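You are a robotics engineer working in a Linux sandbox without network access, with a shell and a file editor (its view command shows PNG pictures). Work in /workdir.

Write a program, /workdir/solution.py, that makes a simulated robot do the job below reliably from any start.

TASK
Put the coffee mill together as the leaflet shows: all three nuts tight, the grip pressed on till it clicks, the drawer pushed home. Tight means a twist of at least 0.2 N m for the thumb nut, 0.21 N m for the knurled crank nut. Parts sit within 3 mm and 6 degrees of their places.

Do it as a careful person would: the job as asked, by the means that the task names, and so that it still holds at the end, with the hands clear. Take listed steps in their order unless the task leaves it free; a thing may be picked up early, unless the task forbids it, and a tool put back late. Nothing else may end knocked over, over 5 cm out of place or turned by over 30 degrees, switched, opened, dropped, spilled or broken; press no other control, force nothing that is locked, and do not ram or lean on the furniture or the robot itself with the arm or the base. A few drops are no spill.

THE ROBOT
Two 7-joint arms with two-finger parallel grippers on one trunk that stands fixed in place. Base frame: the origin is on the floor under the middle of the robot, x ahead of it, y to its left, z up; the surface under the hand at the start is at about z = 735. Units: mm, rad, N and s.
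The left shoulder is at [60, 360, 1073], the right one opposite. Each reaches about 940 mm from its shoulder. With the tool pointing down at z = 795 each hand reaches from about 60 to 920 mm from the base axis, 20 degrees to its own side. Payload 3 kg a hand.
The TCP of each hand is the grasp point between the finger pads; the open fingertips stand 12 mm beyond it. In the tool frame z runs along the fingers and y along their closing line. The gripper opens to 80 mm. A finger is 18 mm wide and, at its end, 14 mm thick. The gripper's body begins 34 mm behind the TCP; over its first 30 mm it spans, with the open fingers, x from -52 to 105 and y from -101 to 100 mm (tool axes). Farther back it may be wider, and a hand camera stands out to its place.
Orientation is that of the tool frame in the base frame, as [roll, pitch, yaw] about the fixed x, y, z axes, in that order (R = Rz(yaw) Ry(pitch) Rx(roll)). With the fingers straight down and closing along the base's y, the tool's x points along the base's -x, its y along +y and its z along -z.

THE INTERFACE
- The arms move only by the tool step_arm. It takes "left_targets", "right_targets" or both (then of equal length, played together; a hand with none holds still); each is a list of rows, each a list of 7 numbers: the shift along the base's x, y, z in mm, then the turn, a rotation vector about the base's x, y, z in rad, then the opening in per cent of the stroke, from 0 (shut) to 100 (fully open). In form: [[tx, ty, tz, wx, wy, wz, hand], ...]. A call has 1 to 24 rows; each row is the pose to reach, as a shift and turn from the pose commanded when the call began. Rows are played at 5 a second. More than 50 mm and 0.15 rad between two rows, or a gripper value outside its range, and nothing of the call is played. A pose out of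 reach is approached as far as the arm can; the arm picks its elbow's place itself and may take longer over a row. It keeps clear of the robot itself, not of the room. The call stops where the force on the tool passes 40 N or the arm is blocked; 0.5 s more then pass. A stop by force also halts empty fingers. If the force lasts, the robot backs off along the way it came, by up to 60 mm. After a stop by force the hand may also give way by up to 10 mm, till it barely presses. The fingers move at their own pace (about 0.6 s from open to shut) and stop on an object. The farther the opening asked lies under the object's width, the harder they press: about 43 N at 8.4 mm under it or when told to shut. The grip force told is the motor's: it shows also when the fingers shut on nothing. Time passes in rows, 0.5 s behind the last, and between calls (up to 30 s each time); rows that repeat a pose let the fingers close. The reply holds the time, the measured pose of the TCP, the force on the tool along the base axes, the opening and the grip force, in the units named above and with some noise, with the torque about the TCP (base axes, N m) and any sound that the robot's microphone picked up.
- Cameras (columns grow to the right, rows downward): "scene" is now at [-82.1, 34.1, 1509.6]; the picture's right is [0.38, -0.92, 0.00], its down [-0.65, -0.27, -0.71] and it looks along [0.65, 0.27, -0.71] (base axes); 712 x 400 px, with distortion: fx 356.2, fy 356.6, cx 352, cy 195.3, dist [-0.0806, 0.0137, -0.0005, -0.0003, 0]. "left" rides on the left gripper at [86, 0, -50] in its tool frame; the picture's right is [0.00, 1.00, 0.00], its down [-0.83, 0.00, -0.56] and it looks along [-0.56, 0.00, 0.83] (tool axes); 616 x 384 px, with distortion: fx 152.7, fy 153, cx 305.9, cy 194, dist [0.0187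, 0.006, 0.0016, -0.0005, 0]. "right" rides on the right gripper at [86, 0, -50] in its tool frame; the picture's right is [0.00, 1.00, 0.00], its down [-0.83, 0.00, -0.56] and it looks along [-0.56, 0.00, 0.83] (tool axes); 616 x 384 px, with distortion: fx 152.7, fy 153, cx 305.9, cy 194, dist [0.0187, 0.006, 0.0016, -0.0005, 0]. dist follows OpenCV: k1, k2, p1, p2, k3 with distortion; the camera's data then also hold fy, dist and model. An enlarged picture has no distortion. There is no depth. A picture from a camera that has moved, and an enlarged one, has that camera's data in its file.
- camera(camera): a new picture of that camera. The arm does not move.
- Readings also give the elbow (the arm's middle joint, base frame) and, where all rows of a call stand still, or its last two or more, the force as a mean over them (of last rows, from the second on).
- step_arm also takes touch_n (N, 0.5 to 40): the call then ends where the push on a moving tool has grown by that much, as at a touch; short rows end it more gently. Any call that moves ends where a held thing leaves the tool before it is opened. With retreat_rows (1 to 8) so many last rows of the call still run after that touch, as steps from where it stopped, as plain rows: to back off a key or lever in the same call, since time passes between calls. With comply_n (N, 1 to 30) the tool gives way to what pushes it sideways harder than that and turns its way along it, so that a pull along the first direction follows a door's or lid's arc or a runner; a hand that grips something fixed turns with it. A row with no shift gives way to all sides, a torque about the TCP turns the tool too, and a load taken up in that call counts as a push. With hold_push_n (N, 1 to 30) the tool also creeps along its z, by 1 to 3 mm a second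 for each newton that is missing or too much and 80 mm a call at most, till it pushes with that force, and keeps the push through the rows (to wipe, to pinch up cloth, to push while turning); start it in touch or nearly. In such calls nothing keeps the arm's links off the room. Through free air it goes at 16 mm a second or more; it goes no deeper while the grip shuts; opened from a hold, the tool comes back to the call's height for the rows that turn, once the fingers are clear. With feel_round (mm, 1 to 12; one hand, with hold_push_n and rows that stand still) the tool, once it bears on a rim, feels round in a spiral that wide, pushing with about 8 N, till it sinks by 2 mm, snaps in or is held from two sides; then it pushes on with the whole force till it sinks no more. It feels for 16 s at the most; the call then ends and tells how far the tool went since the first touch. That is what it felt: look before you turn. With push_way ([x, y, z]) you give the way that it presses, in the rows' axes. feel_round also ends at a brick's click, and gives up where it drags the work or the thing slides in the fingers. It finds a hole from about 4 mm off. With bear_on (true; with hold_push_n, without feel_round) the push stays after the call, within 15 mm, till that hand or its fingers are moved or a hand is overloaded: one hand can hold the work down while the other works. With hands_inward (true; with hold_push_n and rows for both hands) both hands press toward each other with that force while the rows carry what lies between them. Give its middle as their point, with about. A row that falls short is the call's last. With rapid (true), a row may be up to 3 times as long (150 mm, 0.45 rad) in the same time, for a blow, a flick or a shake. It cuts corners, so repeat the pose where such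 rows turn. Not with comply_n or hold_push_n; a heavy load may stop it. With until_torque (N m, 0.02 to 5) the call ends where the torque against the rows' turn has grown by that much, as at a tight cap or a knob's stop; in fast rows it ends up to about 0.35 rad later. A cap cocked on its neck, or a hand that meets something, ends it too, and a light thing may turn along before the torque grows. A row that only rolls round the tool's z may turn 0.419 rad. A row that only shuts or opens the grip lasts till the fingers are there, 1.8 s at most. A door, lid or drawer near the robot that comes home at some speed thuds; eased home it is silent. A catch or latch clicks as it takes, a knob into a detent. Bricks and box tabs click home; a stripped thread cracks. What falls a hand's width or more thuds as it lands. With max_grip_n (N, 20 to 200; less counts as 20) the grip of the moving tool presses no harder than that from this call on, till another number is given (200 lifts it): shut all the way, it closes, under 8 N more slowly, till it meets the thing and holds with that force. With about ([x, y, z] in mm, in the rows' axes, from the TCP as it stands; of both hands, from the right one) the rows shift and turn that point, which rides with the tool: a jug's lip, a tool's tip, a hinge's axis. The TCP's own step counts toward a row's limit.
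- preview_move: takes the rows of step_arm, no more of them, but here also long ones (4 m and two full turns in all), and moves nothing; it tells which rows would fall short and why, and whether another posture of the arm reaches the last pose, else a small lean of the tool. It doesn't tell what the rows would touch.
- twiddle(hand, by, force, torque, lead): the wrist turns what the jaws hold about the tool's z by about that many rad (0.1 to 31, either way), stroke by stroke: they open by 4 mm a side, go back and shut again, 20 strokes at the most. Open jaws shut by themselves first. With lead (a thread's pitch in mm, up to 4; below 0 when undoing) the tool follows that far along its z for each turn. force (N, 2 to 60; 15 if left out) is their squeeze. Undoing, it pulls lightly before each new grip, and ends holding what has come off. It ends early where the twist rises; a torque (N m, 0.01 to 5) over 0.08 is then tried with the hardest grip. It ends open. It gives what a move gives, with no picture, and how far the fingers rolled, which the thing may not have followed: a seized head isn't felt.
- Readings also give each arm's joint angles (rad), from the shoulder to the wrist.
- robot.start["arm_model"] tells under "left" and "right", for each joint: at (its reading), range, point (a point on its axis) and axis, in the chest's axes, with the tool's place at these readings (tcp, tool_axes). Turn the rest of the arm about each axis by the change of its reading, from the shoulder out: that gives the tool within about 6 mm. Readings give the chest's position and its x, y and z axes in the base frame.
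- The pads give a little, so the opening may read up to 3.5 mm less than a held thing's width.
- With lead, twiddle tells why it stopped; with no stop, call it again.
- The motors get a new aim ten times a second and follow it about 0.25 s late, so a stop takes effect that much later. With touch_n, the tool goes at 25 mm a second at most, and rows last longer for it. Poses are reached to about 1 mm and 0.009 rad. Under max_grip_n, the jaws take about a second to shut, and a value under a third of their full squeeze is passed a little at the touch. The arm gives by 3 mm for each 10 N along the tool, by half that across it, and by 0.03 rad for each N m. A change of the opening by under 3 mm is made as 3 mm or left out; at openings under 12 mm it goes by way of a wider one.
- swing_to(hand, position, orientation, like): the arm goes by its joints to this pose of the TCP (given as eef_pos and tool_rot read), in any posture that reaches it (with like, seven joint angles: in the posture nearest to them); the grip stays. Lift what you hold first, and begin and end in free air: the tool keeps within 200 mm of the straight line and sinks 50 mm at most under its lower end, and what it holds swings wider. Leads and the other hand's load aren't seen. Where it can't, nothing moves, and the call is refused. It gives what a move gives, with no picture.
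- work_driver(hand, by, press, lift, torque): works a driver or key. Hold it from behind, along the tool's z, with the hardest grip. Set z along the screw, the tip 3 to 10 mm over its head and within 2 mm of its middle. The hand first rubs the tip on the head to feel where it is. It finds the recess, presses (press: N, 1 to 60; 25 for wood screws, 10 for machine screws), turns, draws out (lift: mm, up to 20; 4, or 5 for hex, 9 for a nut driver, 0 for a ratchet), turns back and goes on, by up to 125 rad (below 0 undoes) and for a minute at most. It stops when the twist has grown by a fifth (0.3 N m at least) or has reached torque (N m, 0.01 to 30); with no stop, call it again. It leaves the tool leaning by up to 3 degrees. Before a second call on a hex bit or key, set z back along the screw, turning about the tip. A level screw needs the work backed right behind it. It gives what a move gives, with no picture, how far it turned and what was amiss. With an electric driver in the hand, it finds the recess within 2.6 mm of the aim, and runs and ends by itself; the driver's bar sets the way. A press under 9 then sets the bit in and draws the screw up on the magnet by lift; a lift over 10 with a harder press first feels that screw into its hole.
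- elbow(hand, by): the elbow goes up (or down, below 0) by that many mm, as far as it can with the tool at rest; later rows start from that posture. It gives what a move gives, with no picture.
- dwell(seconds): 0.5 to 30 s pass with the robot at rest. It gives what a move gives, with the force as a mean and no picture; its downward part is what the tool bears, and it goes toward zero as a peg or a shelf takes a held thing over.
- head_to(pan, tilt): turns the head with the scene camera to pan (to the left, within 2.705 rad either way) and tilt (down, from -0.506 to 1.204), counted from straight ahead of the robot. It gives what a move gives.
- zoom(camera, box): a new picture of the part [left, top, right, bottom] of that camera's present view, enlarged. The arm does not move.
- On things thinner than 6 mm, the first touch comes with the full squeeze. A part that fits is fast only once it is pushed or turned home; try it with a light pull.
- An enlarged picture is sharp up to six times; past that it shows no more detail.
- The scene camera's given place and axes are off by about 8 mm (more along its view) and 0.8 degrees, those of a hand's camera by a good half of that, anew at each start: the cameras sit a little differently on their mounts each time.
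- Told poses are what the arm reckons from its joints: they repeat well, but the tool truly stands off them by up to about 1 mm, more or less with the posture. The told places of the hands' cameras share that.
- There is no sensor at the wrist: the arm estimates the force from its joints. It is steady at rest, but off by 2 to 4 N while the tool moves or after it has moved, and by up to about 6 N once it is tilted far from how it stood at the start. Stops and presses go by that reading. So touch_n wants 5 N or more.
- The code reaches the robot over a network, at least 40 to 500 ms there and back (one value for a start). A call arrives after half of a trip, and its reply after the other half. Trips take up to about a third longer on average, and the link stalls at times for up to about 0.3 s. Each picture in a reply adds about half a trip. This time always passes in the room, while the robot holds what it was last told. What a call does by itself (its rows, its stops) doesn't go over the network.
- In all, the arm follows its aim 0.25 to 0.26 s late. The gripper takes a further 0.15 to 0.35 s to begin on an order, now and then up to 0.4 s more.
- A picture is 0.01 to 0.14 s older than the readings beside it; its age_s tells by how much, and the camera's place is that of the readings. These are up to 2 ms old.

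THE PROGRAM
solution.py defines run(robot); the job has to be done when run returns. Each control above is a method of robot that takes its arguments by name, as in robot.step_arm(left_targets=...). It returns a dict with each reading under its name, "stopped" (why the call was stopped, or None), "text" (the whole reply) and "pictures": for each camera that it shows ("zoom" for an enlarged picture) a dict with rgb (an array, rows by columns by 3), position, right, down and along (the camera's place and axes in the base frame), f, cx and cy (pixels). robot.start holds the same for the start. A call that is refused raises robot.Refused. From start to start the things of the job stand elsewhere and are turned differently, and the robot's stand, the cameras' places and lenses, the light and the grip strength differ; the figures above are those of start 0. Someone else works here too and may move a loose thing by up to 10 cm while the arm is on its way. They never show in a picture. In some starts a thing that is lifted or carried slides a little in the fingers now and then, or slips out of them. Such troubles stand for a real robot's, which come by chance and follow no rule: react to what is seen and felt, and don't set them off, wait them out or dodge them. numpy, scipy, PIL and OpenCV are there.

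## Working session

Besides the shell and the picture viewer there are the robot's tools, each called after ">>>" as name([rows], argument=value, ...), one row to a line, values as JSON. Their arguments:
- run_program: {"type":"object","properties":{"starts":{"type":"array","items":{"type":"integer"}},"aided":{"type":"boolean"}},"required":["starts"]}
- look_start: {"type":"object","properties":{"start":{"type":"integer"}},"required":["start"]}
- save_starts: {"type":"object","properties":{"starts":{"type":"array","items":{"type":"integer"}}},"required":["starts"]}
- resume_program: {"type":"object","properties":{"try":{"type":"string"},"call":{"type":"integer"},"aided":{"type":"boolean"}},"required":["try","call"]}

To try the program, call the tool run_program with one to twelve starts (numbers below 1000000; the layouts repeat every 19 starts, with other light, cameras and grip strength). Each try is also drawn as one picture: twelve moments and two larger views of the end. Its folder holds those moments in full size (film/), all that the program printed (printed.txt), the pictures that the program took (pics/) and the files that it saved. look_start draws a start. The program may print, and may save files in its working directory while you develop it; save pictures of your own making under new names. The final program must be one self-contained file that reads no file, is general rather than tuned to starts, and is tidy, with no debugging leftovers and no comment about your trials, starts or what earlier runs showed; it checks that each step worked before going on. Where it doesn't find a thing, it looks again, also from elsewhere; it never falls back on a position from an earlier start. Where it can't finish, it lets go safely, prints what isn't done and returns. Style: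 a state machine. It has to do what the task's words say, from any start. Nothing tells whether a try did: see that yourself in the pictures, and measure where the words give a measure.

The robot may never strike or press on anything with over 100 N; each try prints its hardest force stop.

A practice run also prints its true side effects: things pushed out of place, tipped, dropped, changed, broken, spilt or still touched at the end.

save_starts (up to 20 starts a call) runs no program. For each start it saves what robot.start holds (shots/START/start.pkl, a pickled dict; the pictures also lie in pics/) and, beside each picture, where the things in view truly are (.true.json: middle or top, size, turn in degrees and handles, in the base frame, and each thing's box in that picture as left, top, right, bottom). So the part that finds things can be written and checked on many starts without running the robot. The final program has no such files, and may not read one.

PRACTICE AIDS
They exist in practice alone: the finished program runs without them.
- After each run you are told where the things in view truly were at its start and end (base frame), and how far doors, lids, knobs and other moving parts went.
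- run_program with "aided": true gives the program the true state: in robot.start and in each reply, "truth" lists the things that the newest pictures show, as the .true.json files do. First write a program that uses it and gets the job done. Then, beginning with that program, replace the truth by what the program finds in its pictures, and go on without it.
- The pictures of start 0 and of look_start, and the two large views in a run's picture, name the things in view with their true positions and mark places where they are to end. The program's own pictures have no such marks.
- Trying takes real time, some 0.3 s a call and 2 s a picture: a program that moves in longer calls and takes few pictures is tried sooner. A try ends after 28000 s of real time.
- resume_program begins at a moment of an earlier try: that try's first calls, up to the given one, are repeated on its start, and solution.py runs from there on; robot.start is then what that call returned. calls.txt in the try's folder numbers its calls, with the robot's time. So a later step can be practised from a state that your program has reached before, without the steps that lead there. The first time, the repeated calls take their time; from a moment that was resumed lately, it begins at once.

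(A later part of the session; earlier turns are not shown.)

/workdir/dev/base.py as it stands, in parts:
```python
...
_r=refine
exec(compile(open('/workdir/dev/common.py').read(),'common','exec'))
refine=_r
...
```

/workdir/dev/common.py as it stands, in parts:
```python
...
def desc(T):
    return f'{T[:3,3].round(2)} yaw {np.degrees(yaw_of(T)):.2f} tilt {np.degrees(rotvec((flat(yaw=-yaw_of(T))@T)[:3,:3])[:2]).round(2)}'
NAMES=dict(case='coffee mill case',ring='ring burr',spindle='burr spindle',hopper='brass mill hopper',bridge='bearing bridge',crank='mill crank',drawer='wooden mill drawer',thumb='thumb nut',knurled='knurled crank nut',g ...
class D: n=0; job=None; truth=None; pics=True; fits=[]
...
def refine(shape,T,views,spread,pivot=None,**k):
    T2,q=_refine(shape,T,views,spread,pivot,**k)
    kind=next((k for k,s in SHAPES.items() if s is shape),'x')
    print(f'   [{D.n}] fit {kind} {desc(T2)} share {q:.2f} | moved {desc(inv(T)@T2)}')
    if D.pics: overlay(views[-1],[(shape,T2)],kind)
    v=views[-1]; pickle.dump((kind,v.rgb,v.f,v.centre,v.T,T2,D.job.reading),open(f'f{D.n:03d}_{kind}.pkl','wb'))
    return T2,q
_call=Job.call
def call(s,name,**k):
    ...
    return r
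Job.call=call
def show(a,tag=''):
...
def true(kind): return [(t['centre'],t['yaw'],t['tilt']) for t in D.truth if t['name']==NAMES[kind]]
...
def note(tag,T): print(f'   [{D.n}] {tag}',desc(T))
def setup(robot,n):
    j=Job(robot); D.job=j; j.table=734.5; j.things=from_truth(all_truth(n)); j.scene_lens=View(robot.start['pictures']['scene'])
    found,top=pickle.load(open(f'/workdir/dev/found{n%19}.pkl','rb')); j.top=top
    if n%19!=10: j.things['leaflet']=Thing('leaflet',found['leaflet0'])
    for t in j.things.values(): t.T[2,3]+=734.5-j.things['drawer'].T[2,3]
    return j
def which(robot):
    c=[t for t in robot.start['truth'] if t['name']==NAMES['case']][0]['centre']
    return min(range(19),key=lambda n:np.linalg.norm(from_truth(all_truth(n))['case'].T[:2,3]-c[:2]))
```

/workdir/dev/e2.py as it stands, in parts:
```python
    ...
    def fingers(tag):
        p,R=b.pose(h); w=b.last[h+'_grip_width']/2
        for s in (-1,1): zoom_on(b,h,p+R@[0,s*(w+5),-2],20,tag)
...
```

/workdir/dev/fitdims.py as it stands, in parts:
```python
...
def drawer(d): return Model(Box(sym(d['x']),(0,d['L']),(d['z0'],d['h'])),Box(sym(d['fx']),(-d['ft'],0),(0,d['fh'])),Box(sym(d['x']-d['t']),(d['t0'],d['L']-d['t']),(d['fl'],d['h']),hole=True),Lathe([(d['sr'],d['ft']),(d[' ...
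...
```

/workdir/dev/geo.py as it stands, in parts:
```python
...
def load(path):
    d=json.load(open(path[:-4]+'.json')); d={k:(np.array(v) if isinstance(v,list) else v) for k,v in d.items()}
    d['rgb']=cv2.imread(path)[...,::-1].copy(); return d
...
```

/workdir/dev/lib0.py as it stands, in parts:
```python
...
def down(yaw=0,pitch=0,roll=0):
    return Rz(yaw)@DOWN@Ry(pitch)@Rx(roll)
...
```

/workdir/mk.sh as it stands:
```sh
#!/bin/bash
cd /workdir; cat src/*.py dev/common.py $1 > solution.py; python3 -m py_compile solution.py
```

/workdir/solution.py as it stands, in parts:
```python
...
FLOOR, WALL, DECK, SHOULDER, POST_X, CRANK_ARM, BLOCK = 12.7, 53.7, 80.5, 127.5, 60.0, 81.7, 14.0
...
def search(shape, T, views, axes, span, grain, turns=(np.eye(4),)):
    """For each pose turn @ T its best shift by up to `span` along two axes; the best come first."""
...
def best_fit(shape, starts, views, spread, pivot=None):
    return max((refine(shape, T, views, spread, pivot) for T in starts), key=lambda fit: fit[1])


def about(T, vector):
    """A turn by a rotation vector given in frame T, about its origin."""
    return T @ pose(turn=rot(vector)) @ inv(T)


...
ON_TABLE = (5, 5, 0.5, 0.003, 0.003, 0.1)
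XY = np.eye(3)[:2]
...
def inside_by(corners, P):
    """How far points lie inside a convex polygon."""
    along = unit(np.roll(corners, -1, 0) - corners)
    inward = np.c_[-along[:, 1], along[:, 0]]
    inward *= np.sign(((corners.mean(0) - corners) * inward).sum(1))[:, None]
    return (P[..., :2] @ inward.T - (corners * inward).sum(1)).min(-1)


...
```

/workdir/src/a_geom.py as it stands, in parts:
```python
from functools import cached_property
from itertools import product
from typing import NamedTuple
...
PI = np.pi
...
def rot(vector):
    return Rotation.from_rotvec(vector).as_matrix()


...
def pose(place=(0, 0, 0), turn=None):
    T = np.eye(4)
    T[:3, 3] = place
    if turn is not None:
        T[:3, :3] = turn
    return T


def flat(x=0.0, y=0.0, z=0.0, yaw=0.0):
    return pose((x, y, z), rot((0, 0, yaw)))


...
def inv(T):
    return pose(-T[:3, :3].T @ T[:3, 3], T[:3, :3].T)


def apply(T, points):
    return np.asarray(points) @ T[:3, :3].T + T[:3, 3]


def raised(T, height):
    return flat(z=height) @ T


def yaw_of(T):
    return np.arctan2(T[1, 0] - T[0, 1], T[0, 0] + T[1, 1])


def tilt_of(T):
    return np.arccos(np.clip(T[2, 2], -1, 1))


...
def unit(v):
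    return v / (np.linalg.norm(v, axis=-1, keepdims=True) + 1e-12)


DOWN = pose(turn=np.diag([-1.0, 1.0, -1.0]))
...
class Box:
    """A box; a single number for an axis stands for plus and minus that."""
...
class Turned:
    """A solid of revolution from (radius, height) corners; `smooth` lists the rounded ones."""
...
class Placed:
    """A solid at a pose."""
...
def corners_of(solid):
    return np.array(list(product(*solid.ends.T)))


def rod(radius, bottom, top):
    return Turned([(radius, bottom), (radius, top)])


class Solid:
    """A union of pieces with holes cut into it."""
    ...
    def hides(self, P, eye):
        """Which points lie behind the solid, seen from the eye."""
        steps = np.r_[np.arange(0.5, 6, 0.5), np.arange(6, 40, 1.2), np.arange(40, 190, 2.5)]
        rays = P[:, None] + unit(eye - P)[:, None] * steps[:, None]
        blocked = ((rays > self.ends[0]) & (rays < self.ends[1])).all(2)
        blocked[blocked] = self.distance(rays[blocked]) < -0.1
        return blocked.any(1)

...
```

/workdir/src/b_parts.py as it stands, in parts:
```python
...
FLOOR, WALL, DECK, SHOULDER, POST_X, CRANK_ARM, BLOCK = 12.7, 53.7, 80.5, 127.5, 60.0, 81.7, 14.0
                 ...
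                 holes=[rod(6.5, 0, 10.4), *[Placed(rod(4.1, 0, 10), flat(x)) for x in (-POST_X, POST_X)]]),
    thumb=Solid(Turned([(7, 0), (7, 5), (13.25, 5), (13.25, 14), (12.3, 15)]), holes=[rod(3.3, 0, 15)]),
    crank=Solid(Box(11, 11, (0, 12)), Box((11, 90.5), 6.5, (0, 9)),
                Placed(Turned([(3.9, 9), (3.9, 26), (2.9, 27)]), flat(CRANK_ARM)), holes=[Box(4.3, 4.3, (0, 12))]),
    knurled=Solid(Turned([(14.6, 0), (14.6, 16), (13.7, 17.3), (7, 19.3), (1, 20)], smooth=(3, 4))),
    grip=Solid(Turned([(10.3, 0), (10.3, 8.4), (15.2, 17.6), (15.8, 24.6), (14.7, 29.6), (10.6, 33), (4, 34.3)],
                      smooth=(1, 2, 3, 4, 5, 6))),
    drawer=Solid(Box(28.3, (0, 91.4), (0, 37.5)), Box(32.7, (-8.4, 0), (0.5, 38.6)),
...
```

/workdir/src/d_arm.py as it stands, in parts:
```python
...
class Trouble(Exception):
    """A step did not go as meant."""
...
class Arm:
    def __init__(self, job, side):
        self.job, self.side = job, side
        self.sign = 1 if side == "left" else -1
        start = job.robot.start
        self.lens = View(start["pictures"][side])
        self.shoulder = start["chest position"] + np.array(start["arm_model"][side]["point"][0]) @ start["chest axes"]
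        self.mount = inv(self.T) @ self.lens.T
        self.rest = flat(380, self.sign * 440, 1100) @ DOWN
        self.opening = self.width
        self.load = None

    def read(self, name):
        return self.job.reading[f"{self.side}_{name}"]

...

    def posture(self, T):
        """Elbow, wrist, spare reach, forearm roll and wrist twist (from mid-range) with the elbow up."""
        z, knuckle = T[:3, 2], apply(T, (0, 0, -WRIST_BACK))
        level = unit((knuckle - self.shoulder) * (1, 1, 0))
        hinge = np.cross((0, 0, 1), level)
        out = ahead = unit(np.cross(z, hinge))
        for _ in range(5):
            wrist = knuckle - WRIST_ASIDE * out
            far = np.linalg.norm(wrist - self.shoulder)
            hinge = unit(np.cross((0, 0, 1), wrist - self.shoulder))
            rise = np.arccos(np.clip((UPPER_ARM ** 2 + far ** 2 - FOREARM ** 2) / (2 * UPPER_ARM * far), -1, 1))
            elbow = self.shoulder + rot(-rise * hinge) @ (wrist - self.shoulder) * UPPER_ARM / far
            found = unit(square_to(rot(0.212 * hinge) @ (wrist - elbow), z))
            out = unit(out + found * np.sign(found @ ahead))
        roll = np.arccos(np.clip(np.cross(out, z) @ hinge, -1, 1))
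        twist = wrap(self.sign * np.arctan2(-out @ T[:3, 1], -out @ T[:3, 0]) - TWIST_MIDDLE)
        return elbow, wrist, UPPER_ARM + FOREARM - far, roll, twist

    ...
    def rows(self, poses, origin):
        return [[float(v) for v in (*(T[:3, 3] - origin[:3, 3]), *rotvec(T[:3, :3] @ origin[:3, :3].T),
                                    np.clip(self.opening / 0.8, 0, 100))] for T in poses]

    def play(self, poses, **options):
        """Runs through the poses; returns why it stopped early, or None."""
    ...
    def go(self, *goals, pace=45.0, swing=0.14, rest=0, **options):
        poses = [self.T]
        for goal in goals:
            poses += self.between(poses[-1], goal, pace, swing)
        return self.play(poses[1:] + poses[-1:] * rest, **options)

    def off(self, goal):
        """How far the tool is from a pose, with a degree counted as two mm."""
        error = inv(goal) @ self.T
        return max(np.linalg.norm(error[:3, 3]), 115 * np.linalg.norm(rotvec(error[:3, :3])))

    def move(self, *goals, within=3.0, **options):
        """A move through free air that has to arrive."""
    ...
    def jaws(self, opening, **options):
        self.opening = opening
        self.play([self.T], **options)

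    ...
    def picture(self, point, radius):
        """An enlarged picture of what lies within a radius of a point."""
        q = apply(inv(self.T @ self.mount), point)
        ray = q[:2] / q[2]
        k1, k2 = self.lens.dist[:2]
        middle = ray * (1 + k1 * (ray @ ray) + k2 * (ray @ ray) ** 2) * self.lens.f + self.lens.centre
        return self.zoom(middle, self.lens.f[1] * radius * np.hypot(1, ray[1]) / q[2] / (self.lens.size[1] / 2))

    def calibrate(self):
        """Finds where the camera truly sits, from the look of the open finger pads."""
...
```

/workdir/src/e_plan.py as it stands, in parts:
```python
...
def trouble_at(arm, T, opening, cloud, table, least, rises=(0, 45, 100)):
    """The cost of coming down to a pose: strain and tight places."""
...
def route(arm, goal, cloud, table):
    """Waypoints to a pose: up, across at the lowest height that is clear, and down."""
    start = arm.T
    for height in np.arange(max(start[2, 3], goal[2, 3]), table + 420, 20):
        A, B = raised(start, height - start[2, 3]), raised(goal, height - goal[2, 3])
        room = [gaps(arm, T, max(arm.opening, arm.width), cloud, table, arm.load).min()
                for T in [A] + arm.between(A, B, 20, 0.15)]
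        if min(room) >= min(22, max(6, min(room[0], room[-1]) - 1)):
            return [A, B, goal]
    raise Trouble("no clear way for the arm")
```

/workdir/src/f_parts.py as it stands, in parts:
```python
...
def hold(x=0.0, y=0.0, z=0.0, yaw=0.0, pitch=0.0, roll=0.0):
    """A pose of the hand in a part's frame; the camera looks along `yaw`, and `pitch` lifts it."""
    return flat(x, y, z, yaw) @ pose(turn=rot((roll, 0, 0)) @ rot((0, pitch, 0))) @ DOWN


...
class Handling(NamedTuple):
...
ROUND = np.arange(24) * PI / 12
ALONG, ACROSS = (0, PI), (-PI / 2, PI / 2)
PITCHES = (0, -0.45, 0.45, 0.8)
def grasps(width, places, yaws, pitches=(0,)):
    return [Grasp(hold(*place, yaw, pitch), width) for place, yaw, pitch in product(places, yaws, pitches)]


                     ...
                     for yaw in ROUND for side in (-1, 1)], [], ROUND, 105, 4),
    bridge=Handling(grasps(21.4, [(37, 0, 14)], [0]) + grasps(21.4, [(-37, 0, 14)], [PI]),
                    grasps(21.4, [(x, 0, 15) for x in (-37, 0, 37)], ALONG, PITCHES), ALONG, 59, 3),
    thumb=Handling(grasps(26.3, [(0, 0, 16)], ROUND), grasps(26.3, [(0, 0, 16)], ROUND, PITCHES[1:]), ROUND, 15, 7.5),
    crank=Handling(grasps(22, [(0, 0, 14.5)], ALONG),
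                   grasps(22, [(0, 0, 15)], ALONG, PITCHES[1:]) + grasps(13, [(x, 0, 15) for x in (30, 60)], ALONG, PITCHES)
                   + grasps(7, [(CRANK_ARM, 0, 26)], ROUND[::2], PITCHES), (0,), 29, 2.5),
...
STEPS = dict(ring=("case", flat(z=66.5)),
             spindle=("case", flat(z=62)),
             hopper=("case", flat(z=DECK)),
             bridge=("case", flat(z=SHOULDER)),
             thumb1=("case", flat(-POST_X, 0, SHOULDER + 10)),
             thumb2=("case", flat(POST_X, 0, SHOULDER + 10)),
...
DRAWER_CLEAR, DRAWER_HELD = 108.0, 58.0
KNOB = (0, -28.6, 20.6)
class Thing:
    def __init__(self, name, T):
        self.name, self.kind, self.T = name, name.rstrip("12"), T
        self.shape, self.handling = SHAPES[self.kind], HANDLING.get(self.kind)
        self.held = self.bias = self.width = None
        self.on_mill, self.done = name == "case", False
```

```bash
cd /workdir && cp -r src src_old2 && python3 - <<'E'
import re
def sub(f,a,b):
    s=open(f).read(); assert s.count(a)==1,(f,a,s.count(a)); open(f,'w').write(s.replace(a,b))
sub('src/a_geom.py','''        rays = P[:, None] + unit(eye - P)[:, None] * steps[:, None]
        blocked = ((rays > self.ends[0]) & (rays < self.ends[1])).all(2)
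''','''        rays = P[:, None] + unit(eye - P)[:, None] * steps[:, None]
        blocked = ((rays > self.ends[0]) & (rays < self.ends[1])).all(2)
        blocked &= steps < np.linalg.norm(eye - P, axis=1)[:, None]
''')
sub('src/b_parts.py','''    thumb=Solid(Turned([(7, 0), (7, 5), (13.25, 5), (13.25, 14), (12.3, 15)]), holes=[rod(3.3, 0, 15)]),
    crank=Solid(Box(11, 11, (0, 12)), Box((11, 90.5), 6.5, (0, 9)),
                Placed(Turned([(3.9, 9), (3.9, 26), (2.9, 27)]), flat(CRANK_ARM)), holes=[Box(4.3, 4.3, (0, 12))]),
    knurled=Solid(Turned([(14.6, 0), (14.6, 16), (13.7, 17.3), (7, 19.3), (1, 20)], smooth=(3, 4))),
    grip=Solid(Turned([(10.3, 0), (10.3, 8.4), (15.2, 17.6), (15.8, 24.6), (14.7, 29.6), (10.6, 33), (4, 34.3)],
''','''    thumb=Solid(Turned([(7.5, 0), (7.5, 5.1), (13.3, 5.1), (13.3, 14), (12.3, 15)]), holes=[rod(3.3, 0, 15)]),
    crank=Solid(Box(10.9, 10.9, (0, 11.9)), Box((10.9, 90.2), 6.55, (0, 8.8)),
                Placed(Turned([(4, 8.8), (4, 25.8), (2.8, 27)]), flat(CRANK_ARM)), holes=[Box(4.2, 4.2, (0, 11.9))]),
    knurled=Solid(Turned([(8.7, 0), (8.7, 5.2), (14.6, 5.2), (14.6, 15.6), (13.6, 16.7), (7, 19.8), (1, 20)], smooth=(3, 4, 5, 6))),
    grip=Solid(Turned([(10.5, 0), (10.5, 7.9), (15.3, 17), (15.55, 24.6), (14.5, 29.6), (10.6, 32.5), (4, 34.2)],
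''')
sub('src/d_arm.py','flat(380, self.sign * 440, 1100) @ DOWN','flat(270, self.sign * 650, 1150) @ DOWN')
sub('src/f_parts.py','''    bridge=Handling(grasps(21.4, [(37, 0, 14)], [0]) + grasps(21.4, [(-37, 0, 14)], [PI]),
                    grasps(21.4, [(x, 0, 15) for x in (-37, 0, 37)], ALONG, PITCHES), ALONG, 59, 3),''','''    bridge=Handling(grasps(21.4, [(0, 0, 15)], ALONG),
                    grasps(21.4, [(x, 0, 15) for x in (-37, 0, 37)], ALONG, PITCHES), ALONG, 59, 11),''')
sub('src/f_parts.py','grasps(22, [(0, 0, 14.5)], ALONG),\n                   grasps(22, [(0, 0, 15)], ALONG, PITCHES[1:])','grasps(22, [(0, 0, 14.5)], [0]),\n                   grasps(22, [(0, 0, 15)], ALONG, PITCHES)')
E
cat dev/t_plan.py; time python3 dev/t_plan.py
```

```text
exec(open('/workdir/dev/base.py').read())
for n in (map(int,sys.argv[1:]) if sys.argv[1:] else range(19)):
    r=Fake(); r.start=pickle.load(open(f'/workdir/shots/{n}/start.pkl','rb')); j=setup(r,n)
    s=f'{n:2d} '; t0=time.time()
    for name in STEPS:
        th=j.things[name]; s+=f' {name[:2]}'
        for k in range(3):
            p=j.make_plan(th); s+=f' {p.cost:.0f}'+(p.arm.side[0] if p.arm else '')
            if p.direct: break
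            th.T=p.goal; s+=f'>({p.goal[0,3]:.0f},{p.goal[1,3]:.0f})'
        th.T=j.base(th).T@(p.goal if p.arm else STEPS[name][1]); th.on_mill=True
        if name=='spindle': th.T=j.things['case'].T@STEPS[name][1]
    s+=' push '+str(j.pushing_pose(j.arms[n==17],th.T) is not None)
    print(s,f'{time.time()-t0:.0f}s',flush=True)
 0  ri 5l>(583,18) 4l sp 0l ho 4l br 3l th 2l th 2l cr 4l kn 2l gr 0l dr 2l>(601,79) 2l push True 14s
 1  ri 4l sp 0l ho 5l br 3l th 2l th 2l cr 3l kn 2l gr 0l dr 3l push True 5s
 2  ri 4l sp 0l ho 4l br 3l th 2l th 2l cr 3l kn 2l gr 0l dr 3l push True 6s
 3  ri 4l sp 0l ho 5l br 3l th 2l th 4l cr 3l kn 2l gr 0l dr 2l>(601,30) 1l push True 8s
 4  ri 5l sp 0l ho 4l br 3l th 2l th 2l cr 4l kn 2l gr 0l dr 5l>(587,39) 5l push True 6s
 5  ri 4l>(496,160) 4l sp 0l ho 4l br 3l th 2l th 2l cr 3l kn 5r>(571,-95) 2l gr 0l dr 1l>(587,-110) 1l push True 17s
 6  ri 5l sp 0l ho 4l br 3l th 2l th 2l cr 3l kn 2l gr 0l dr 2l push True 5s
 7  ri 4l sp 0l ho 4l br 3l th 2l th 2l cr 7r>(648,-77) 3l kn 2l gr 0l dr 6l push True 10s
 8  ri 4l sp 0l ho 4l br 3l th 2l th 2l cr 7r>(605,-1) 3l kn 2l gr 0l dr 7l push True 10s
 9  ri 4l sp 0l ho 4l br 4l th 2l th 8l>(558,53) 2l cr 3l kn 2l gr 0l dr 3l>(585,112) 3l push True 12s
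10  ri 5l sp 0l ho 4l br 3l th 2l th 8l>(546,-127) 2l cr 3l kn 2l gr 1l dr 2l push True 8s
11  ri 4l sp 0l ho 4l br 3l th 2l th 2l cr 7l>(509,105) 4l kn 2l gr 0l dr 2r>(531,-94) 2l push True 14s
12  ri 4l sp 0l ho 4l br 3l th 2l th 2l cr 3l kn 2l gr 0l dr 4l push True 5s
13  ri 4l>(568,-21) 4l sp 0l ho 4l br 3l th 2l th 2l cr 3l kn 2l gr 0l dr 4l push True 11s
14  ri 4l sp 0l ho 4l br 3l th 9l>(450,178) 2l th 2l cr 6r>(605,137) 3l kn 2l gr 0l dr 5r>(537,72) 4l push True 18s
15  ri 5l>(605,144) 4l sp 0l ho 4l br 7l>(545,-126) 3l th 2l th 2l cr 3l kn 8r>(515,-156) 2l gr 0l dr 5l push True 16s
16  ri 4l sp 0l ho 4l br 3l th 2l th 2l cr 3l kn 11l>(588,63) 2l gr 0l dr 2l push True 9s
17  ri 4r sp 0r ho 4r br 4r th 2r th 2r cr 3r kn 2r gr 0r dr 5r push True 6s
18  ri 5l sp 0l ho 4l br 3l th 2l th 3l cr 3l kn 2l gr 1l dr 4l push True 5s
real	3m8.674s
user	2m56.205s
sys	0m0.354s
```

```bash
cd /workdir && python3 - <<'E'
def sub(f,a,b):
    s=open(f).read(); assert s.count(a)==1,(f,a,s.count(a)); open(f,'w').write(s.replace(a,b))
sub('src/a_geom.py','from functools import cached_property\n','from enum import Enum, auto\nfrom functools import cached_property\n')
sub('src/e_plan.py','''    """Waypoints to a pose: up, across at the lowest height that is clear, and down."""
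    start = arm.T
    for height in np.arange(max(start[2, 3], goal[2, 3]), table + 420, 20):
''','''    """The ends of a level way from over the tool to over a pose, at the lowest height that is clear."""
    start = arm.T
    lowest = table + 175 * (np.linalg.norm((goal - start)[:2, 3]) > 100)
    for height in np.arange(max(start[2, 3], goal[2, 3], lowest), table + 440, 20):
''')
sub('src/e_plan.py','return [A, B, goal]','return A, B')
sub('src/f_parts.py','''        self.held = self.bias = self.width = None
        self.on_mill, self.done = name == "case", False''','''        self.held = self.bias = self.width = self.share = None
        self.on_mill = self.done = name == "case"''')
E
cat > src/g_job.py <<'E'


# ---------------------------------------------------------------- planning, looking and handling

IN_HAND = np.array([3, 0.3, 3, 0.02, 0.1, 0.02])
FIXED = (0.15, 0.15, 0.15, 0.002, 0.002, 0.002)
ON_SEAT = (0.7, 0.7, 3, 0.03, 0.03, 0.05)
THREAD_PITCH, TWIST = 1.0, 0.3


class Lost(Trouble):
    """A thing is not where it was thought to be."""

    def __init__(self, thing, how="is not where it was"):
        super().__init__(f"the {thing.kind} {how}")
        self.thing = thing


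class Plan(NamedTuple):
    cost: float
    arm: Arm = None
    grasp: Grasp = None
    goal: np.ndarray = None     # the seat, in the frame of what the part sits on, or a place on the table
    direct: bool = True


def best_of(plans):
    return min([Plan(np.inf), *plans], key=lambda plan: plan.cost)


class Skills:
    def __init__(self, robot):
        self.robot, self.reading = robot, robot.start
        self.arms = [Arm(self, "left"), Arm(self, "right")]
        self.things = {}
        self.table = self.top = None

    def call(self, name, **arguments):
        try:
            reply = getattr(self.robot, name)(**arguments)
        except self.robot.Refused as refusal:
            raise Trouble(f"the robot refused: {refusal}")
        if "left_eef_pos" in reply:
            self.reading = reply
        return reply

    def cloud(self, *without):
        return np.vstack([apply(thing.T, thing.shape.skin) for thing in self.things.values()
                          if thing not in without and thing.held is None])

    def base(self, part):
        return self.things[STEPS[part.name][0]]

    def travel(self, arm, goal):
        """Takes a hand to a pose, coming down slowly; the other arm gets out of the way first."""
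        for other in self.arms:
            if other is not arm and other.off(other.rest) > 30:
                other.move(*route(other, other.rest, self.cloud(), self.table), other.rest)
        arm.move(*route(arm, goal, self.cloud(), self.table))
        if arm.T[2, 3] > goal[2, 3] + 1:
            arm.move(goal, pace=12)

    # ------------------------------------------------------------ planning

    def make_plan(self, part):
        """The best way to fit a part, or else to set it down where it can be taken up better."""
        cloud, how, known = self.cloud(part), part.handling, {}

        def cost(arm, T, grasp, wider=15, least=3.0, rises=(0, 45, 100)):
            T, opening = T @ grasp.T, grasp.width + wider
            key = (arm.side, opening, (np.round(T, 2) + 0.0).tobytes())
            if key not in known:
                known[key] = trouble_at(arm, T, opening, cloud, self.table, least, rises) + tilt_of(T @ DOWN)
            return known[key]

        def arrival(arm, grasp, seat):
            T = self.base(part).T @ seat
            if part.kind == "drawer":
                return (cost(arm, T @ flat(y=-DRAWER_CLEAR), grasp)
                        + cost(arm, T @ flat(y=-DRAWER_HELD), grasp, rises=(0, 45)))
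            return cost(arm, raised(T, how.drop), grasp, 8, 0.2)

        def finish(T):
            return best_of(plan._replace(cost=plan.cost + cost(plan.arm, T, plan.grasp)) for plan in endings)

        seats = [STEPS[part.name][1] @ flat(yaw=turn) for turn in how.turns]
        endings = [best_of(Plan(arrival(arm, grasp, seat), arm, grasp, seat) for seat in seats)
                   for arm in self.arms for grasp in how.grasps]
        endings = [plan for plan in endings if plan.arm]
        best = finish(part.T)
        if best.cost < 9 or not endings or part.kind == "spindle":
            return best
        takes = [Plan(cost(arm, part.T, grasp) + 3 * (grasp.width < 10), arm, grasp)
                 for arm in self.arms for grasp in how.grasps + how.carries]
        takes = sorted((plan for plan in takes if np.isfinite(plan.cost)), key=lambda plan: plan.cost)[:6]
        relay = Plan(np.inf)
        for spot, yaw in product(self.free_spots(part, cloud), ROUND[::2]):
            T = flat(*spot, self.table, yaw) @ flat(*-part.shape.ends.mean(0)[:2])
            then = finish(T).cost
            if then < min(relay.cost, best.cost - 3):
                relay = best_of([relay] + [Plan(take.cost + cost(take.arm, T, take.grasp) + then, take.arm, take.grasp, T, False)
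                                           for take in takes])
        return relay if relay.arm else best

    def free_spots(self, part, cloud, count=5):
        """Roomy places on the table that lie handy for both arms."""
        (x0, y0), (x1, y1) = self.top.min(0), self.top.max(0)
        spots = np.stack(np.meshgrid(np.arange(x0, x1, 15), np.arange(y0, y1, 15)), -1).reshape(-1, 2)
        radius = np.linalg.norm(np.ptp(part.shape.ends[:, :2], axis=0)) / 2
        room = cKDTree(cloud[:, :2]).query(spots)[0] - radius
        tall = cKDTree(cloud[cloud[:, 2] > self.table + 40, :2]).query(spots)[0]
        edge = inside_by(self.top, spots) - radius
        far = np.max([np.linalg.norm(spots - arm.shoulder[:2], axis=1) for arm in self.arms], 0)
        score = np.minimum(room, 50) + np.minimum(tall, 130) / 2 + np.minimum(edge, 70) - np.maximum(far, 690) / 3
        score[(room < 15) | (edge < 15)] = -np.inf
        while count and np.isfinite(score.max()):
            spot, count = spots[score.argmax()], count - 1
            score[np.linalg.norm(spots - spot, axis=1) < 80] = -np.inf
            yield spot

    def pushing_pose(self, arm, home):
        """The pose, in the drawer's frame, in which the shut fingertips best push on its knob."""
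        cloud, found = self.cloud(self.things["drawer"]), []
        for yaw, lean in product(ROUND[abs(np.sin(ROUND)) > 0.6], (0.3, 0.45, 0.6, 0.75, 0.9)):
            T = pose(turn=rot((lean, 0, 0))) @ hold(yaw=yaw)
            tips = apply(T, corners_of(Box(8.5, 12, (0, 11.5))))
            T = pose(KNOB - tips[tips[:, 1] > tips[:, 1].max() - 1].mean(0)) @ T
            found.append(Plan(2 * abs(np.cos(yaw)) + trouble_at(arm, home @ T, 0, cloud, self.table, 3, (0,))
                              + trouble_at(arm, home @ flat(y=-DRAWER_HELD - 20) @ T, 0, cloud, self.table, 3), arm, goal=T))
        if best_of(found).arm is None:
            raise Trouble("the hand has no room in front of the drawer")
        return best_of(found).goal

    # ------------------------------------------------------------ close looks

    def view(self, arm, point, radius, *subjects):
        """A close picture round a point, with all that may hide the subjects."""
        view = arm.picture(point, radius)
        if arm.load:
            arm.load.T = arm.T @ arm.load.held
        view.blinds += [(thing.shape, thing.T) for thing in self.things.values()
                        if thing not in subjects and np.linalg.norm(thing.T[:2, 3] - point[:2]) < 220]
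        return view

    def portrait(self, arm, thing, T):
        ends = thing.shape.ends
        radius = np.linalg.norm(ends[1] - ends[0]) * 0.36 + (32 if thing.kind == "knurled" else 8)
        return self.view(arm, apply(T, ends.mean(0)), radius, thing)

    def locate(self, arm, thing, earlier=()):
        """Measures where a loose thing stands; earlier views of it make that finer."""
        view = self.portrait(arm, thing, thing.T)
        start = search(thing.shape, thing.T, [view], XY, 4 if earlier else 12, 1)
        T, share = best_fit(thing.shape, start, [view], ON_TABLE)
        if share < 0.45:
            raise Lost(thing)
        if earlier and np.linalg.norm((T - thing.T)[:3, 3]) < 1.5:
            T, share = refine(thing.shape, T, [*earlier, view], ON_TABLE, reaches=(4, 3, 2.5))
        thing.T = T
        return view

    def check_load(self, arm):
        """Measures how the load now lies in the fingers."""
        part = arm.load
        if not arm.holds():
            raise Lost(part, "has left the fingers")
        T = arm.T @ part.held @ part.bias
        view = self.portrait(arm, part, T)
        pivot = arm.T @ pose((0, 0, 5))
        pinched = part.kind == "hopper"
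        spread = (3, 0.6, 3, 0.1, 0.1, 0.1) if pinched else IN_HAND
        _, unmoved = refine(part.shape, T, [view], FIXED, pivot, reaches=(2.5, 2.5))
        found, share = refine(part.shape, T, [view], spread, pivot)
        if max(share, unmoved) < 0.85 * part.share:
            others = (-0.1, 0, 0.1) if pinched else (0,)
            turns = [about(pivot, (a, b, c)) for a in others for b in np.arange(-6, 7) * 0.06 for c in others]
            starts = search(part.shape, T, [view], arm.T[:3, [0, 2]].T, 8, 1, turns)[:3]
            found, share = best_fit(part.shape, [found] + starts, [view], spread, pivot)
        if max(share, unmoved) < 0.5 * part.share:
            raise Trouble(f"the {part.kind} lies awry in the fingers")
        if share > unmoved + 0.06:
            part.held = inv(arm.T) @ found @ inv(part.bias)
        part.T = arm.T @ part.held

    def sight_mill(self, arm, point):
        """Measures where the mill now stands, from a picture that holds its middle and a point."""
        case, mounted = self.things["case"], [thing for thing in self.things.values() if thing.on_mill]
        shape = Solid(*[Placed(thing.shape, inv(case.T) @ thing.T) for thing in mounted])
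        middle = apply(case.T, (0, 0, DECK))
        view = self.view(arm, (point + middle) / 2, 55 + np.linalg.norm(point - middle) / 3, *mounted)
        spread = (2, 2, 0.15, 0.001, 0.001, 0.03)
        T, share = refine(shape, case.T, [view], spread)
        if share < 0.68:
            starts = search(shape, case.T, [view], XY, 15, 1.5, [about(case.T, (0, 0, a * 0.04)) for a in range(-4, 5)])
            T, share = best_fit(shape, [T] + starts[:2], [view], spread)
        if share < 0.5:
            raise Lost(case)
        self.shift_mill(T)

    def shift_mill(self, T):
        change = T @ inv(self.things["case"].T)
        for thing in self.things.values():
            if thing.on_mill:
                thing.T = change @ thing.T

    def sight_seat(self, arm, part):
        """Measures where a part's seat now is."""
        base = self.base(part)
        point = (base.T @ STEPS[part.name][1])[:3, 3] + (0, 0, 12)
        self.sight_mill(arm, point)
        if base.kind == "crank":
            view = self.view(arm, point, 45, base)
            starts = search(base.shape, base.T, [view], XY, 0.5, 1, [about(base.T, (0, 0, a * 0.02)) for a in range(-15, 16)])
            T, share = best_fit(base.shape, starts[:2], [view], (0.3, 0.3, 0.3, 0.005, 0.005, 0.03))
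            if share < 0.4:
                raise Trouble("the crank is not to be seen")
            base.T = T

    def inspect(self, arm, part, seat):
        """Measures how far out of its seat a part that was let go stands."""
        self.sight_seat(arm, part)
        seat = self.base(part).T @ seat
        way = -seat[:3, 1] if part.kind == "drawer" else seat[:3, 2]
        out = max((part.T - seat)[:3, 3] @ way, 0)
        start = pose(way * out / 2) @ seat @ flat(yaw=yaw_of(inv(seat) @ part.T))
        view = self.portrait(arm, part, start)
        spread = (0.7, 3, 0.7, 0.01, 0.01, 0.02) if part.kind == "drawer" else ON_SEAT
        T, share = best_fit(part.shape, search(part.shape, start, [view], (way, 0 * way), out / 2 + 4, 1), [view], spread)
        note(f"inspect {part.name} {share:.2f}", inv(seat) @ T)
        if share < 0.42:
            raise Lost(part, "is not in its seat")
        part.T = T
        return (T - seat)[:3, 3] @ way

    # ------------------------------------------------------------ handling

    def pick(self, arm, part, grasp):
        grasp, width = grasp
        arm.opening = width + 15
        clear = part.shape.ends[1, 2] + 18 - grasp[2, 3]
        self.travel(arm, raised(part.T @ grasp, clear + 60))
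        high = self.locate(arm, part)
        arm.move(raised(part.T @ grasp, clear), pace=15)
        self.locate(arm, part, [high])
        if arm.go(part.T @ grasp, pace=5, touch_n=9):
            raise Lost(part, "is not free to be taken")
        arm.jaws(0)
        if abs(arm.width - width) > 2.5:
            raise Lost(part, "is not between the fingers")
        part.held, part.bias, part.width, part.share, arm.load = inv(arm.T) @ part.T, np.eye(4), arm.width, 0.85, part
        if part.kind != "hopper":
            view = self.portrait(arm, part, part.T)
            T, _ = refine(part.shape, part.T, [view], (1, 1, 0.03, 0.01, 0.01, 0.05))
            free, share = refine(part.shape, T, [view], IN_HAND, pivot=arm.T)
            part.held, part.bias, part.share = inv(arm.T) @ T, inv(T) @ free, max(share, 0.6)
        arm.move(raised(arm.T, 30), pace=10)
        self.check_load(arm)

    def release(self, arm, wider=9):
        part = arm.load
        part.T = arm.T @ part.held
        part.held = arm.load = None
        arm.jaws(arm.width + wider)

    def set_down(self, arm, T):
        part = arm.load
        self.travel(arm, raised(T @ inv(part.held), 25))
        self.check_load(arm)
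        arm.move(raised(T @ inv(part.held), 10), pace=8)
        arm.go(raised(T @ inv(part.held), -1.5), pace=2, touch_n=6)
        self.release(arm, 14)
        part.T = flat(*part.T[:2, 3], self.table, yaw_of(part.T))
        arm.move(raised(arm.T, 60), pace=15)

    def lower(self, arm, seat):
        """Lowers the load onto its seat; where it catches, it is tried anew and then felt into place."""
        part = arm.load
        base, rise, drop = self.base(part), part.handling.rise, part.handling.drop

        def left():
            return (inv(base.T @ seat) @ arm.T @ part.held)[2, 3]

        def sink(start, touch):
            arm.go(raised(start, drop - 3 - left() + arm.T[2, 3] - start[2, 3]), pace=1.6, touch_n=touch)
            note(f"down {touch}", inv(base.T @ seat) @ arm.T @ part.held)
            return left() < drop

        self.travel(arm, raised(base.T @ seat @ inv(part.held), rise + 1))
        for _ in range(4):
            self.check_load(arm)
            self.sight_seat(arm, part)
            line = raised(base.T @ seat @ inv(part.held), rise)
            arm.move(line, pace=8)
            for _ in range(3):
                if sink(line, 6):
                    break
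                arm.go(raised(line, arm.T[2, 3] + 2.5 - line[2, 3]))
                if sink(line, 10):
                    break
                caught = left()
                arm.go(raised(arm.T, 1.5))
                arm.play([arm.T] * 4, hold_push_n=5, feel_round=2)
                line = arm.T
                note("felt", inv(base.T @ seat) @ arm.T @ part.held)
                if left() < drop or caught - left() < 1.5:
                    break
            self.check_load(arm)
            note("seen", inv(base.T @ seat) @ arm.T @ part.held)
            if left() < drop and tilt_of(part.T) < 0.08:
                return
            rise = min(part.handling.rise, left() + 8)
            arm.move(raised(arm.T, rise - left()), pace=5)
        raise Trouble(f"the {part.kind} does not go onto its seat")

    def slide_in(self, arm, seat):
        """Sets the drawer's back end into the case's opening and slides it part of the way in."""
        part, case = arm.load, self.things["case"]

        def out(far, high=1.0):
            return case.T @ seat @ flat(0, -far, high) @ inv(part.held)

        self.travel(arm, out(DRAWER_CLEAR, 4))
        for _ in range(4):
            self.check_load(arm)
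            self.sight_seat(arm, part)
            arm.move(out(97, 2.5), out(95), pace=8)
            arm.go(out(DRAWER_HELD), pace=3, touch_n=6)
            note("slid", inv(case.T @ seat) @ arm.T @ part.held)
            self.check_load(arm)
            self.sight_seat(arm, part)
            note("seen", inv(case.T @ seat) @ arm.T @ part.held)
            if (inv(case.T @ seat) @ part.T)[1, 3] > -DRAWER_HELD - 10:
                return
            arm.move(out(100), pace=5)
        raise Trouble("the drawer does not go into the case")

    def tighten(self, arm, nut, plan):
        """Runs a nut down its thread till it sits and the twist has risen."""
        tight = False
        for _ in range(6):
            self.travel(arm, raised(self.base(nut).T @ plan.goal @ plan.grasp.T, 32))
            left = self.inspect(arm, nut, plan.goal)
            if tight and left < 1.3:
                return
            arm.opening = plan.grasp.width + 12
            centre = flat(*nut.T[:2, 3] - (self.base(nut).T @ plan.goal)[:2, 3], left)
            if arm.go(centre @ self.base(nut).T @ plan.goal @ plan.grasp.T, pace=5, touch_n=9):
                raise Trouble("the hand does not get round the nut")
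            reply = self.call("twiddle", hand=arm.side, by=float(min(31, 2 * PI * (max(left, 0) / THREAD_PITCH + 1.5))),
                              force=35, torque=TWIST, lead=THREAD_PITCH)
            tight, arm.opening = "twist" in (reply["stopped"] or ""), arm.width
            arm.move(raised(arm.T, 25), pace=12)
        raise Trouble(f"the {nut.kind} nut does not come tight")

    def press_on(self, arm, seat):
        """Presses the held grip down its pin, harder each time, till it clicks."""
        for push in (10, 20, 30):
            reply = self.call("step_arm", hold_push_n=push, push_way=[0, 0, -1], **{f"{arm.side}_targets": arm.rows([arm.T] * 8, arm.T)})
            note(f"pressed {push}", inv(self.base(arm.load).T @ seat) @ arm.T @ arm.load.held)
            if "click" in reply["text"]:
                return True
        return False

    def push_home(self, arm, drawer, seat):
        """Pushes on the drawer's knob with the shut fingers till the drawer is in."""
        case = self.things["case"]
        push = self.pushing_pose(arm, case.T @ seat)
        arm.opening, out = 0, np.linalg.norm((drawer.T - case.T @ seat)[:2, 3])
        self.travel(arm, case.T @ seat @ flat(y=-out - 14) @ push)
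        for force in (8, 14, 22, 30):
            arm.go(case.T @ seat @ flat(y=1.5) @ push, pace=4, touch_n=force)
            note(f"pushed {force}", inv(case.T @ seat) @ arm.T @ inv(push))
            arm.move(flat(*-14 * case.T[:2, 1]) @ arm.T, pace=8)
            if self.inspect(arm, drawer, seat) < 1.2:
                return
        raise Trouble("the drawer does not go home")
E
cat > src/h_states.py <<'E'


# ---------------------------------------------------------------- the state machine

class State(Enum):
    SURVEY = auto()     # look over the table and find every thing
    CHOOSE = auto()     # take the leaflet's next step and plan it
    FETCH = auto()      # pick the part up
    RELAY = auto()      # set it down where it can be taken up better
    FIT = auto()        # bring it onto its seat
    FASTEN = auto()     # tighten it, press it on or push it home
    CHECK = auto()      # see that it sits
    RECOVER = auto()    # get clear after something went wrong
    SEARCH = auto()     # look for a thing that is missing
    FINISH = auto()     # let go, park the arms and tell what is not done


class Job(Skills):
    SETBACKS = 12

    def __init__(self, robot):
        super().__init__(robot)
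        self.part, self.plan, self.missing = None, Plan(np.inf), []

    def run(self):
        state, setbacks = State.SURVEY, 0
        while state:
            try:
                state = getattr(self, "on_" + state.name.lower())()
            except Trouble as trouble:
                print(f"{state.name.lower()}: {trouble}")
                setbacks += 1
                if isinstance(trouble, Lost) and trouble.thing not in self.missing:
                    self.missing.append(trouble.thing)
                state = None if state is State.FINISH else State.RECOVER if setbacks < self.SETBACKS else State.FINISH
        undone = [name for name in STEPS if name not in self.things or not self.things[name].done]
        print("Not done: " + ", ".join(undone) if undone else "The mill is put together.")

    def on_choose(self):
        self.part = next((self.things[name] for name in STEPS if not self.things[name].done), None)
        if self.part is None:
            return State.FINISH
        self.plan = self.make_plan(self.part)
        if self.plan.arm is None:
            raise Lost(self.part, "is out of reach")
        return State.FETCH

    def on_fetch(self):
        self.pick(self.plan.arm, self.part, self.plan.grasp)
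        return State.FIT if self.plan.direct else State.RELAY

    def on_relay(self):
        self.set_down(self.plan.arm, self.plan.goal)
        return State.CHOOSE

    def on_fit(self):
        arm, kind = self.plan.arm, self.part.kind
        (self.slide_in if kind == "drawer" else self.lower)(arm, self.plan.goal)
        if kind == "grip" and not self.press_on(arm, self.plan.goal):
            print("NO CLICK")
        self.release(arm, 20 if kind == "drawer" else 9)
        arm.move(raised(arm.T, max(45 if kind == "drawer" else 30, (self.table + 185 - arm.T[2, 3]) * (kind in ("ring", "spindle")))), pace=12)
        return State.FASTEN if kind in ("thumb", "knurled", "drawer") else State.CHECK

    def on_fasten(self):
        if self.part.kind == "drawer":
            self.push_home(self.plan.arm, self.part, self.plan.goal)
        else:
            self.tighten(self.plan.arm, self.part, self.plan)
        return State.CHECK

    def on_check(self):
        part, seat = self.part, self.plan.goal
        if self.inspect(self.plan.arm, part, seat) > 2 or tilt_of(part.T) > 0.09:
            raise Trouble(f"the {part.kind} does not sit")
        seat = self.base(part).T @ seat
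        turn = yaw_of(inv(seat) @ part.T)
        if part.kind == "spindle":
            seat = self.base(part).T @ STEPS["spindle"][1]
        part.T = seat @ flat(yaw=turn)
        part.on_mill = part.done = True
        return State.CHOOSE

    def on_recover(self):
        arm = self.plan.arm
        if arm:
            part = arm.load
            if part and not arm.holds():
                part.T = flat(*(arm.T @ part.held)[:2, 3], self.table)
                part.held = arm.load = None
                self.missing += [part] * (part not in self.missing)
            if not arm.load:
                arm.jaws(max(arm.opening, arm.width + 10))
            arm.go(raised(arm.T, max(0, self.table + 230 - arm.T[2, 3])), pace=12)
        if self.missing:
            return State.SEARCH
        if arm and arm.load:
            return State.FIT if self.plan.direct else State.RELAY
        return State.CHOOSE

    def on_finish(self):
        for arm in self.arms:
            arm.move(*route(arm, arm.rest, self.cloud(), self.table), arm.rest)
        return None


def run(robot):
    Job(robot).run()
E
python3 - <<'E'
def sub(f,a,b):
    s=open(f).read(); assert s.count(a)==1,(f,a,s.count(a)); open(f,'w').write(s.replace(a,b))
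sub('/workdir/src/d_arm.py','''    def posture(self, T):''','''    def holds(self):
        return abs(self.width - self.load.width) < 2.5

    def posture(self, T):''')
sub('/workdir/dev/common.py','_call=Job.call','_call=Skills.call')
sub('/workdir/dev/common.py','Job.call=call','Skills.call=call')
E
cat > dev/e13.py <<'E'
SKIP={}
def trace(name):
    f=getattr(Job,name)
    def g(s):
        if name!='on_choose': print('>>>',name,s.part and s.part.name,'t',s.reading['t'])
        r=f(s)
        if name=='on_choose' and s.part: p=s.plan; print('>>> PLAN',s.part.name,f'{p.cost:.1f}',p.arm.side,p.direct,desc(p.grasp.T@DOWN))
        if name=='on_check':
            print('   TRUE',true(s.part.kind),'case',true('case'),'crank',true('crank')); checkpoint(s,s.part.name)
        return r
    setattr(Job,name,g)
def on_survey(j):
    n=which(j.robot); k=setup(j.robot,n); D.job=j
    j.table,j.things,j.top,j.scene_lens=k.table,k.things,k.top,k.scene_lens
    for a in j.arms: print('cal',a.calibrate())
    for name in SKIP.get(n,()): j.things[name].done=True
    return State.CHOOSE
def on_search(j):
    for th in j.missing:
        j.call('camera',camera='scene'); j.call('camera',camera=j.plan.arm.side)
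        ts=[t for t in D.truth if t['name']==NAMES[th.kind] and (th.kind!='thumb' or t['centre'][2]<800)]
        print('   SEARCH',th.name,ts)
        t=min(ts,key=lambda t:np.linalg.norm(np.array(t['centre'][:2])-th.T[:2,3]))
        T=flat(*t['centre'][:2],j.table+14*(th.kind=='spindle'),np.radians(t['yaw']))@flat(-39.7*(th.kind=='crank'),-31.3*(th.kind=='drawer'))
        if th.kind=='case': j.shift_mill(T)
        elif t['tilt']>10 or t['foot_top_z'][0]>745: return State.FINISH
        else: th.T=T
    j.missing=[]
    return State.RECOVER
Job.on_survey=on_survey; Job.on_search=on_search; Job.SETBACKS=4
_tighten=Job.tighten
def tighten(j,a,nut,plan):
    _tighten(j,a,nut,plan)
    if nut.name!='thumb1':
        G=j.base(nut).T@plan.goal@plan.grasp.T
        a.opening=40; a.go(G,pace=5,touch_n=9); a.jaws(0); M0=a.read('wrist_torque')[2]; T0=a.T
        for k in range(12):
            j.call('step_arm',**{a.side+'_targets':[[0,0,0,0,0,-.025,0]]*3})
            j.call('zoom',camera=a.side,box=[250,150,366,222])
            print('   TORQUE',k,f'{np.degrees(yaw_of(a.T@inv(T0))):.1f}',f"{a.read('wrist_torque')[2]-M0:.2f}",[t[1] for t in true(nut.kind)],true('case'),true('crank')[0][1:] if true('crank') else '')
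            if abs(a.read('wrist_torque')[2]-M0)>.3: break
        a.jaws(40); a.move(raised(G,32),pace=12)
Job.tighten=tighten
for n in dir(Job):
    if n.startswith('on_'): trace(n)
def checkpoint(j,tag): print(f'=== {D.n} {tag}')
_init=Job.run
def run_(j):
    _init(j)
    for p in(1.4,-1.4):
        j.call('head_to',pan=p,tilt=.3)
Job.run=run_
SKIP.update({1:('hopper','thumb1','thumb2'),2:('hopper','thumb1','thumb2'),17:('hopper','thumb1','thumb2'),3:('hopper','thumb1','thumb2')})
E
./mk.sh dev/e13.py; sed -i 's/    j=Job(robot); D.job=j; j.table=734.5/    j=Job(robot); D.job=j; j.table=734.5/' dev/common.py; grep -n "^def run" solution.py
```

```text
1320:def run(robot):
1458:def run_(j):
```

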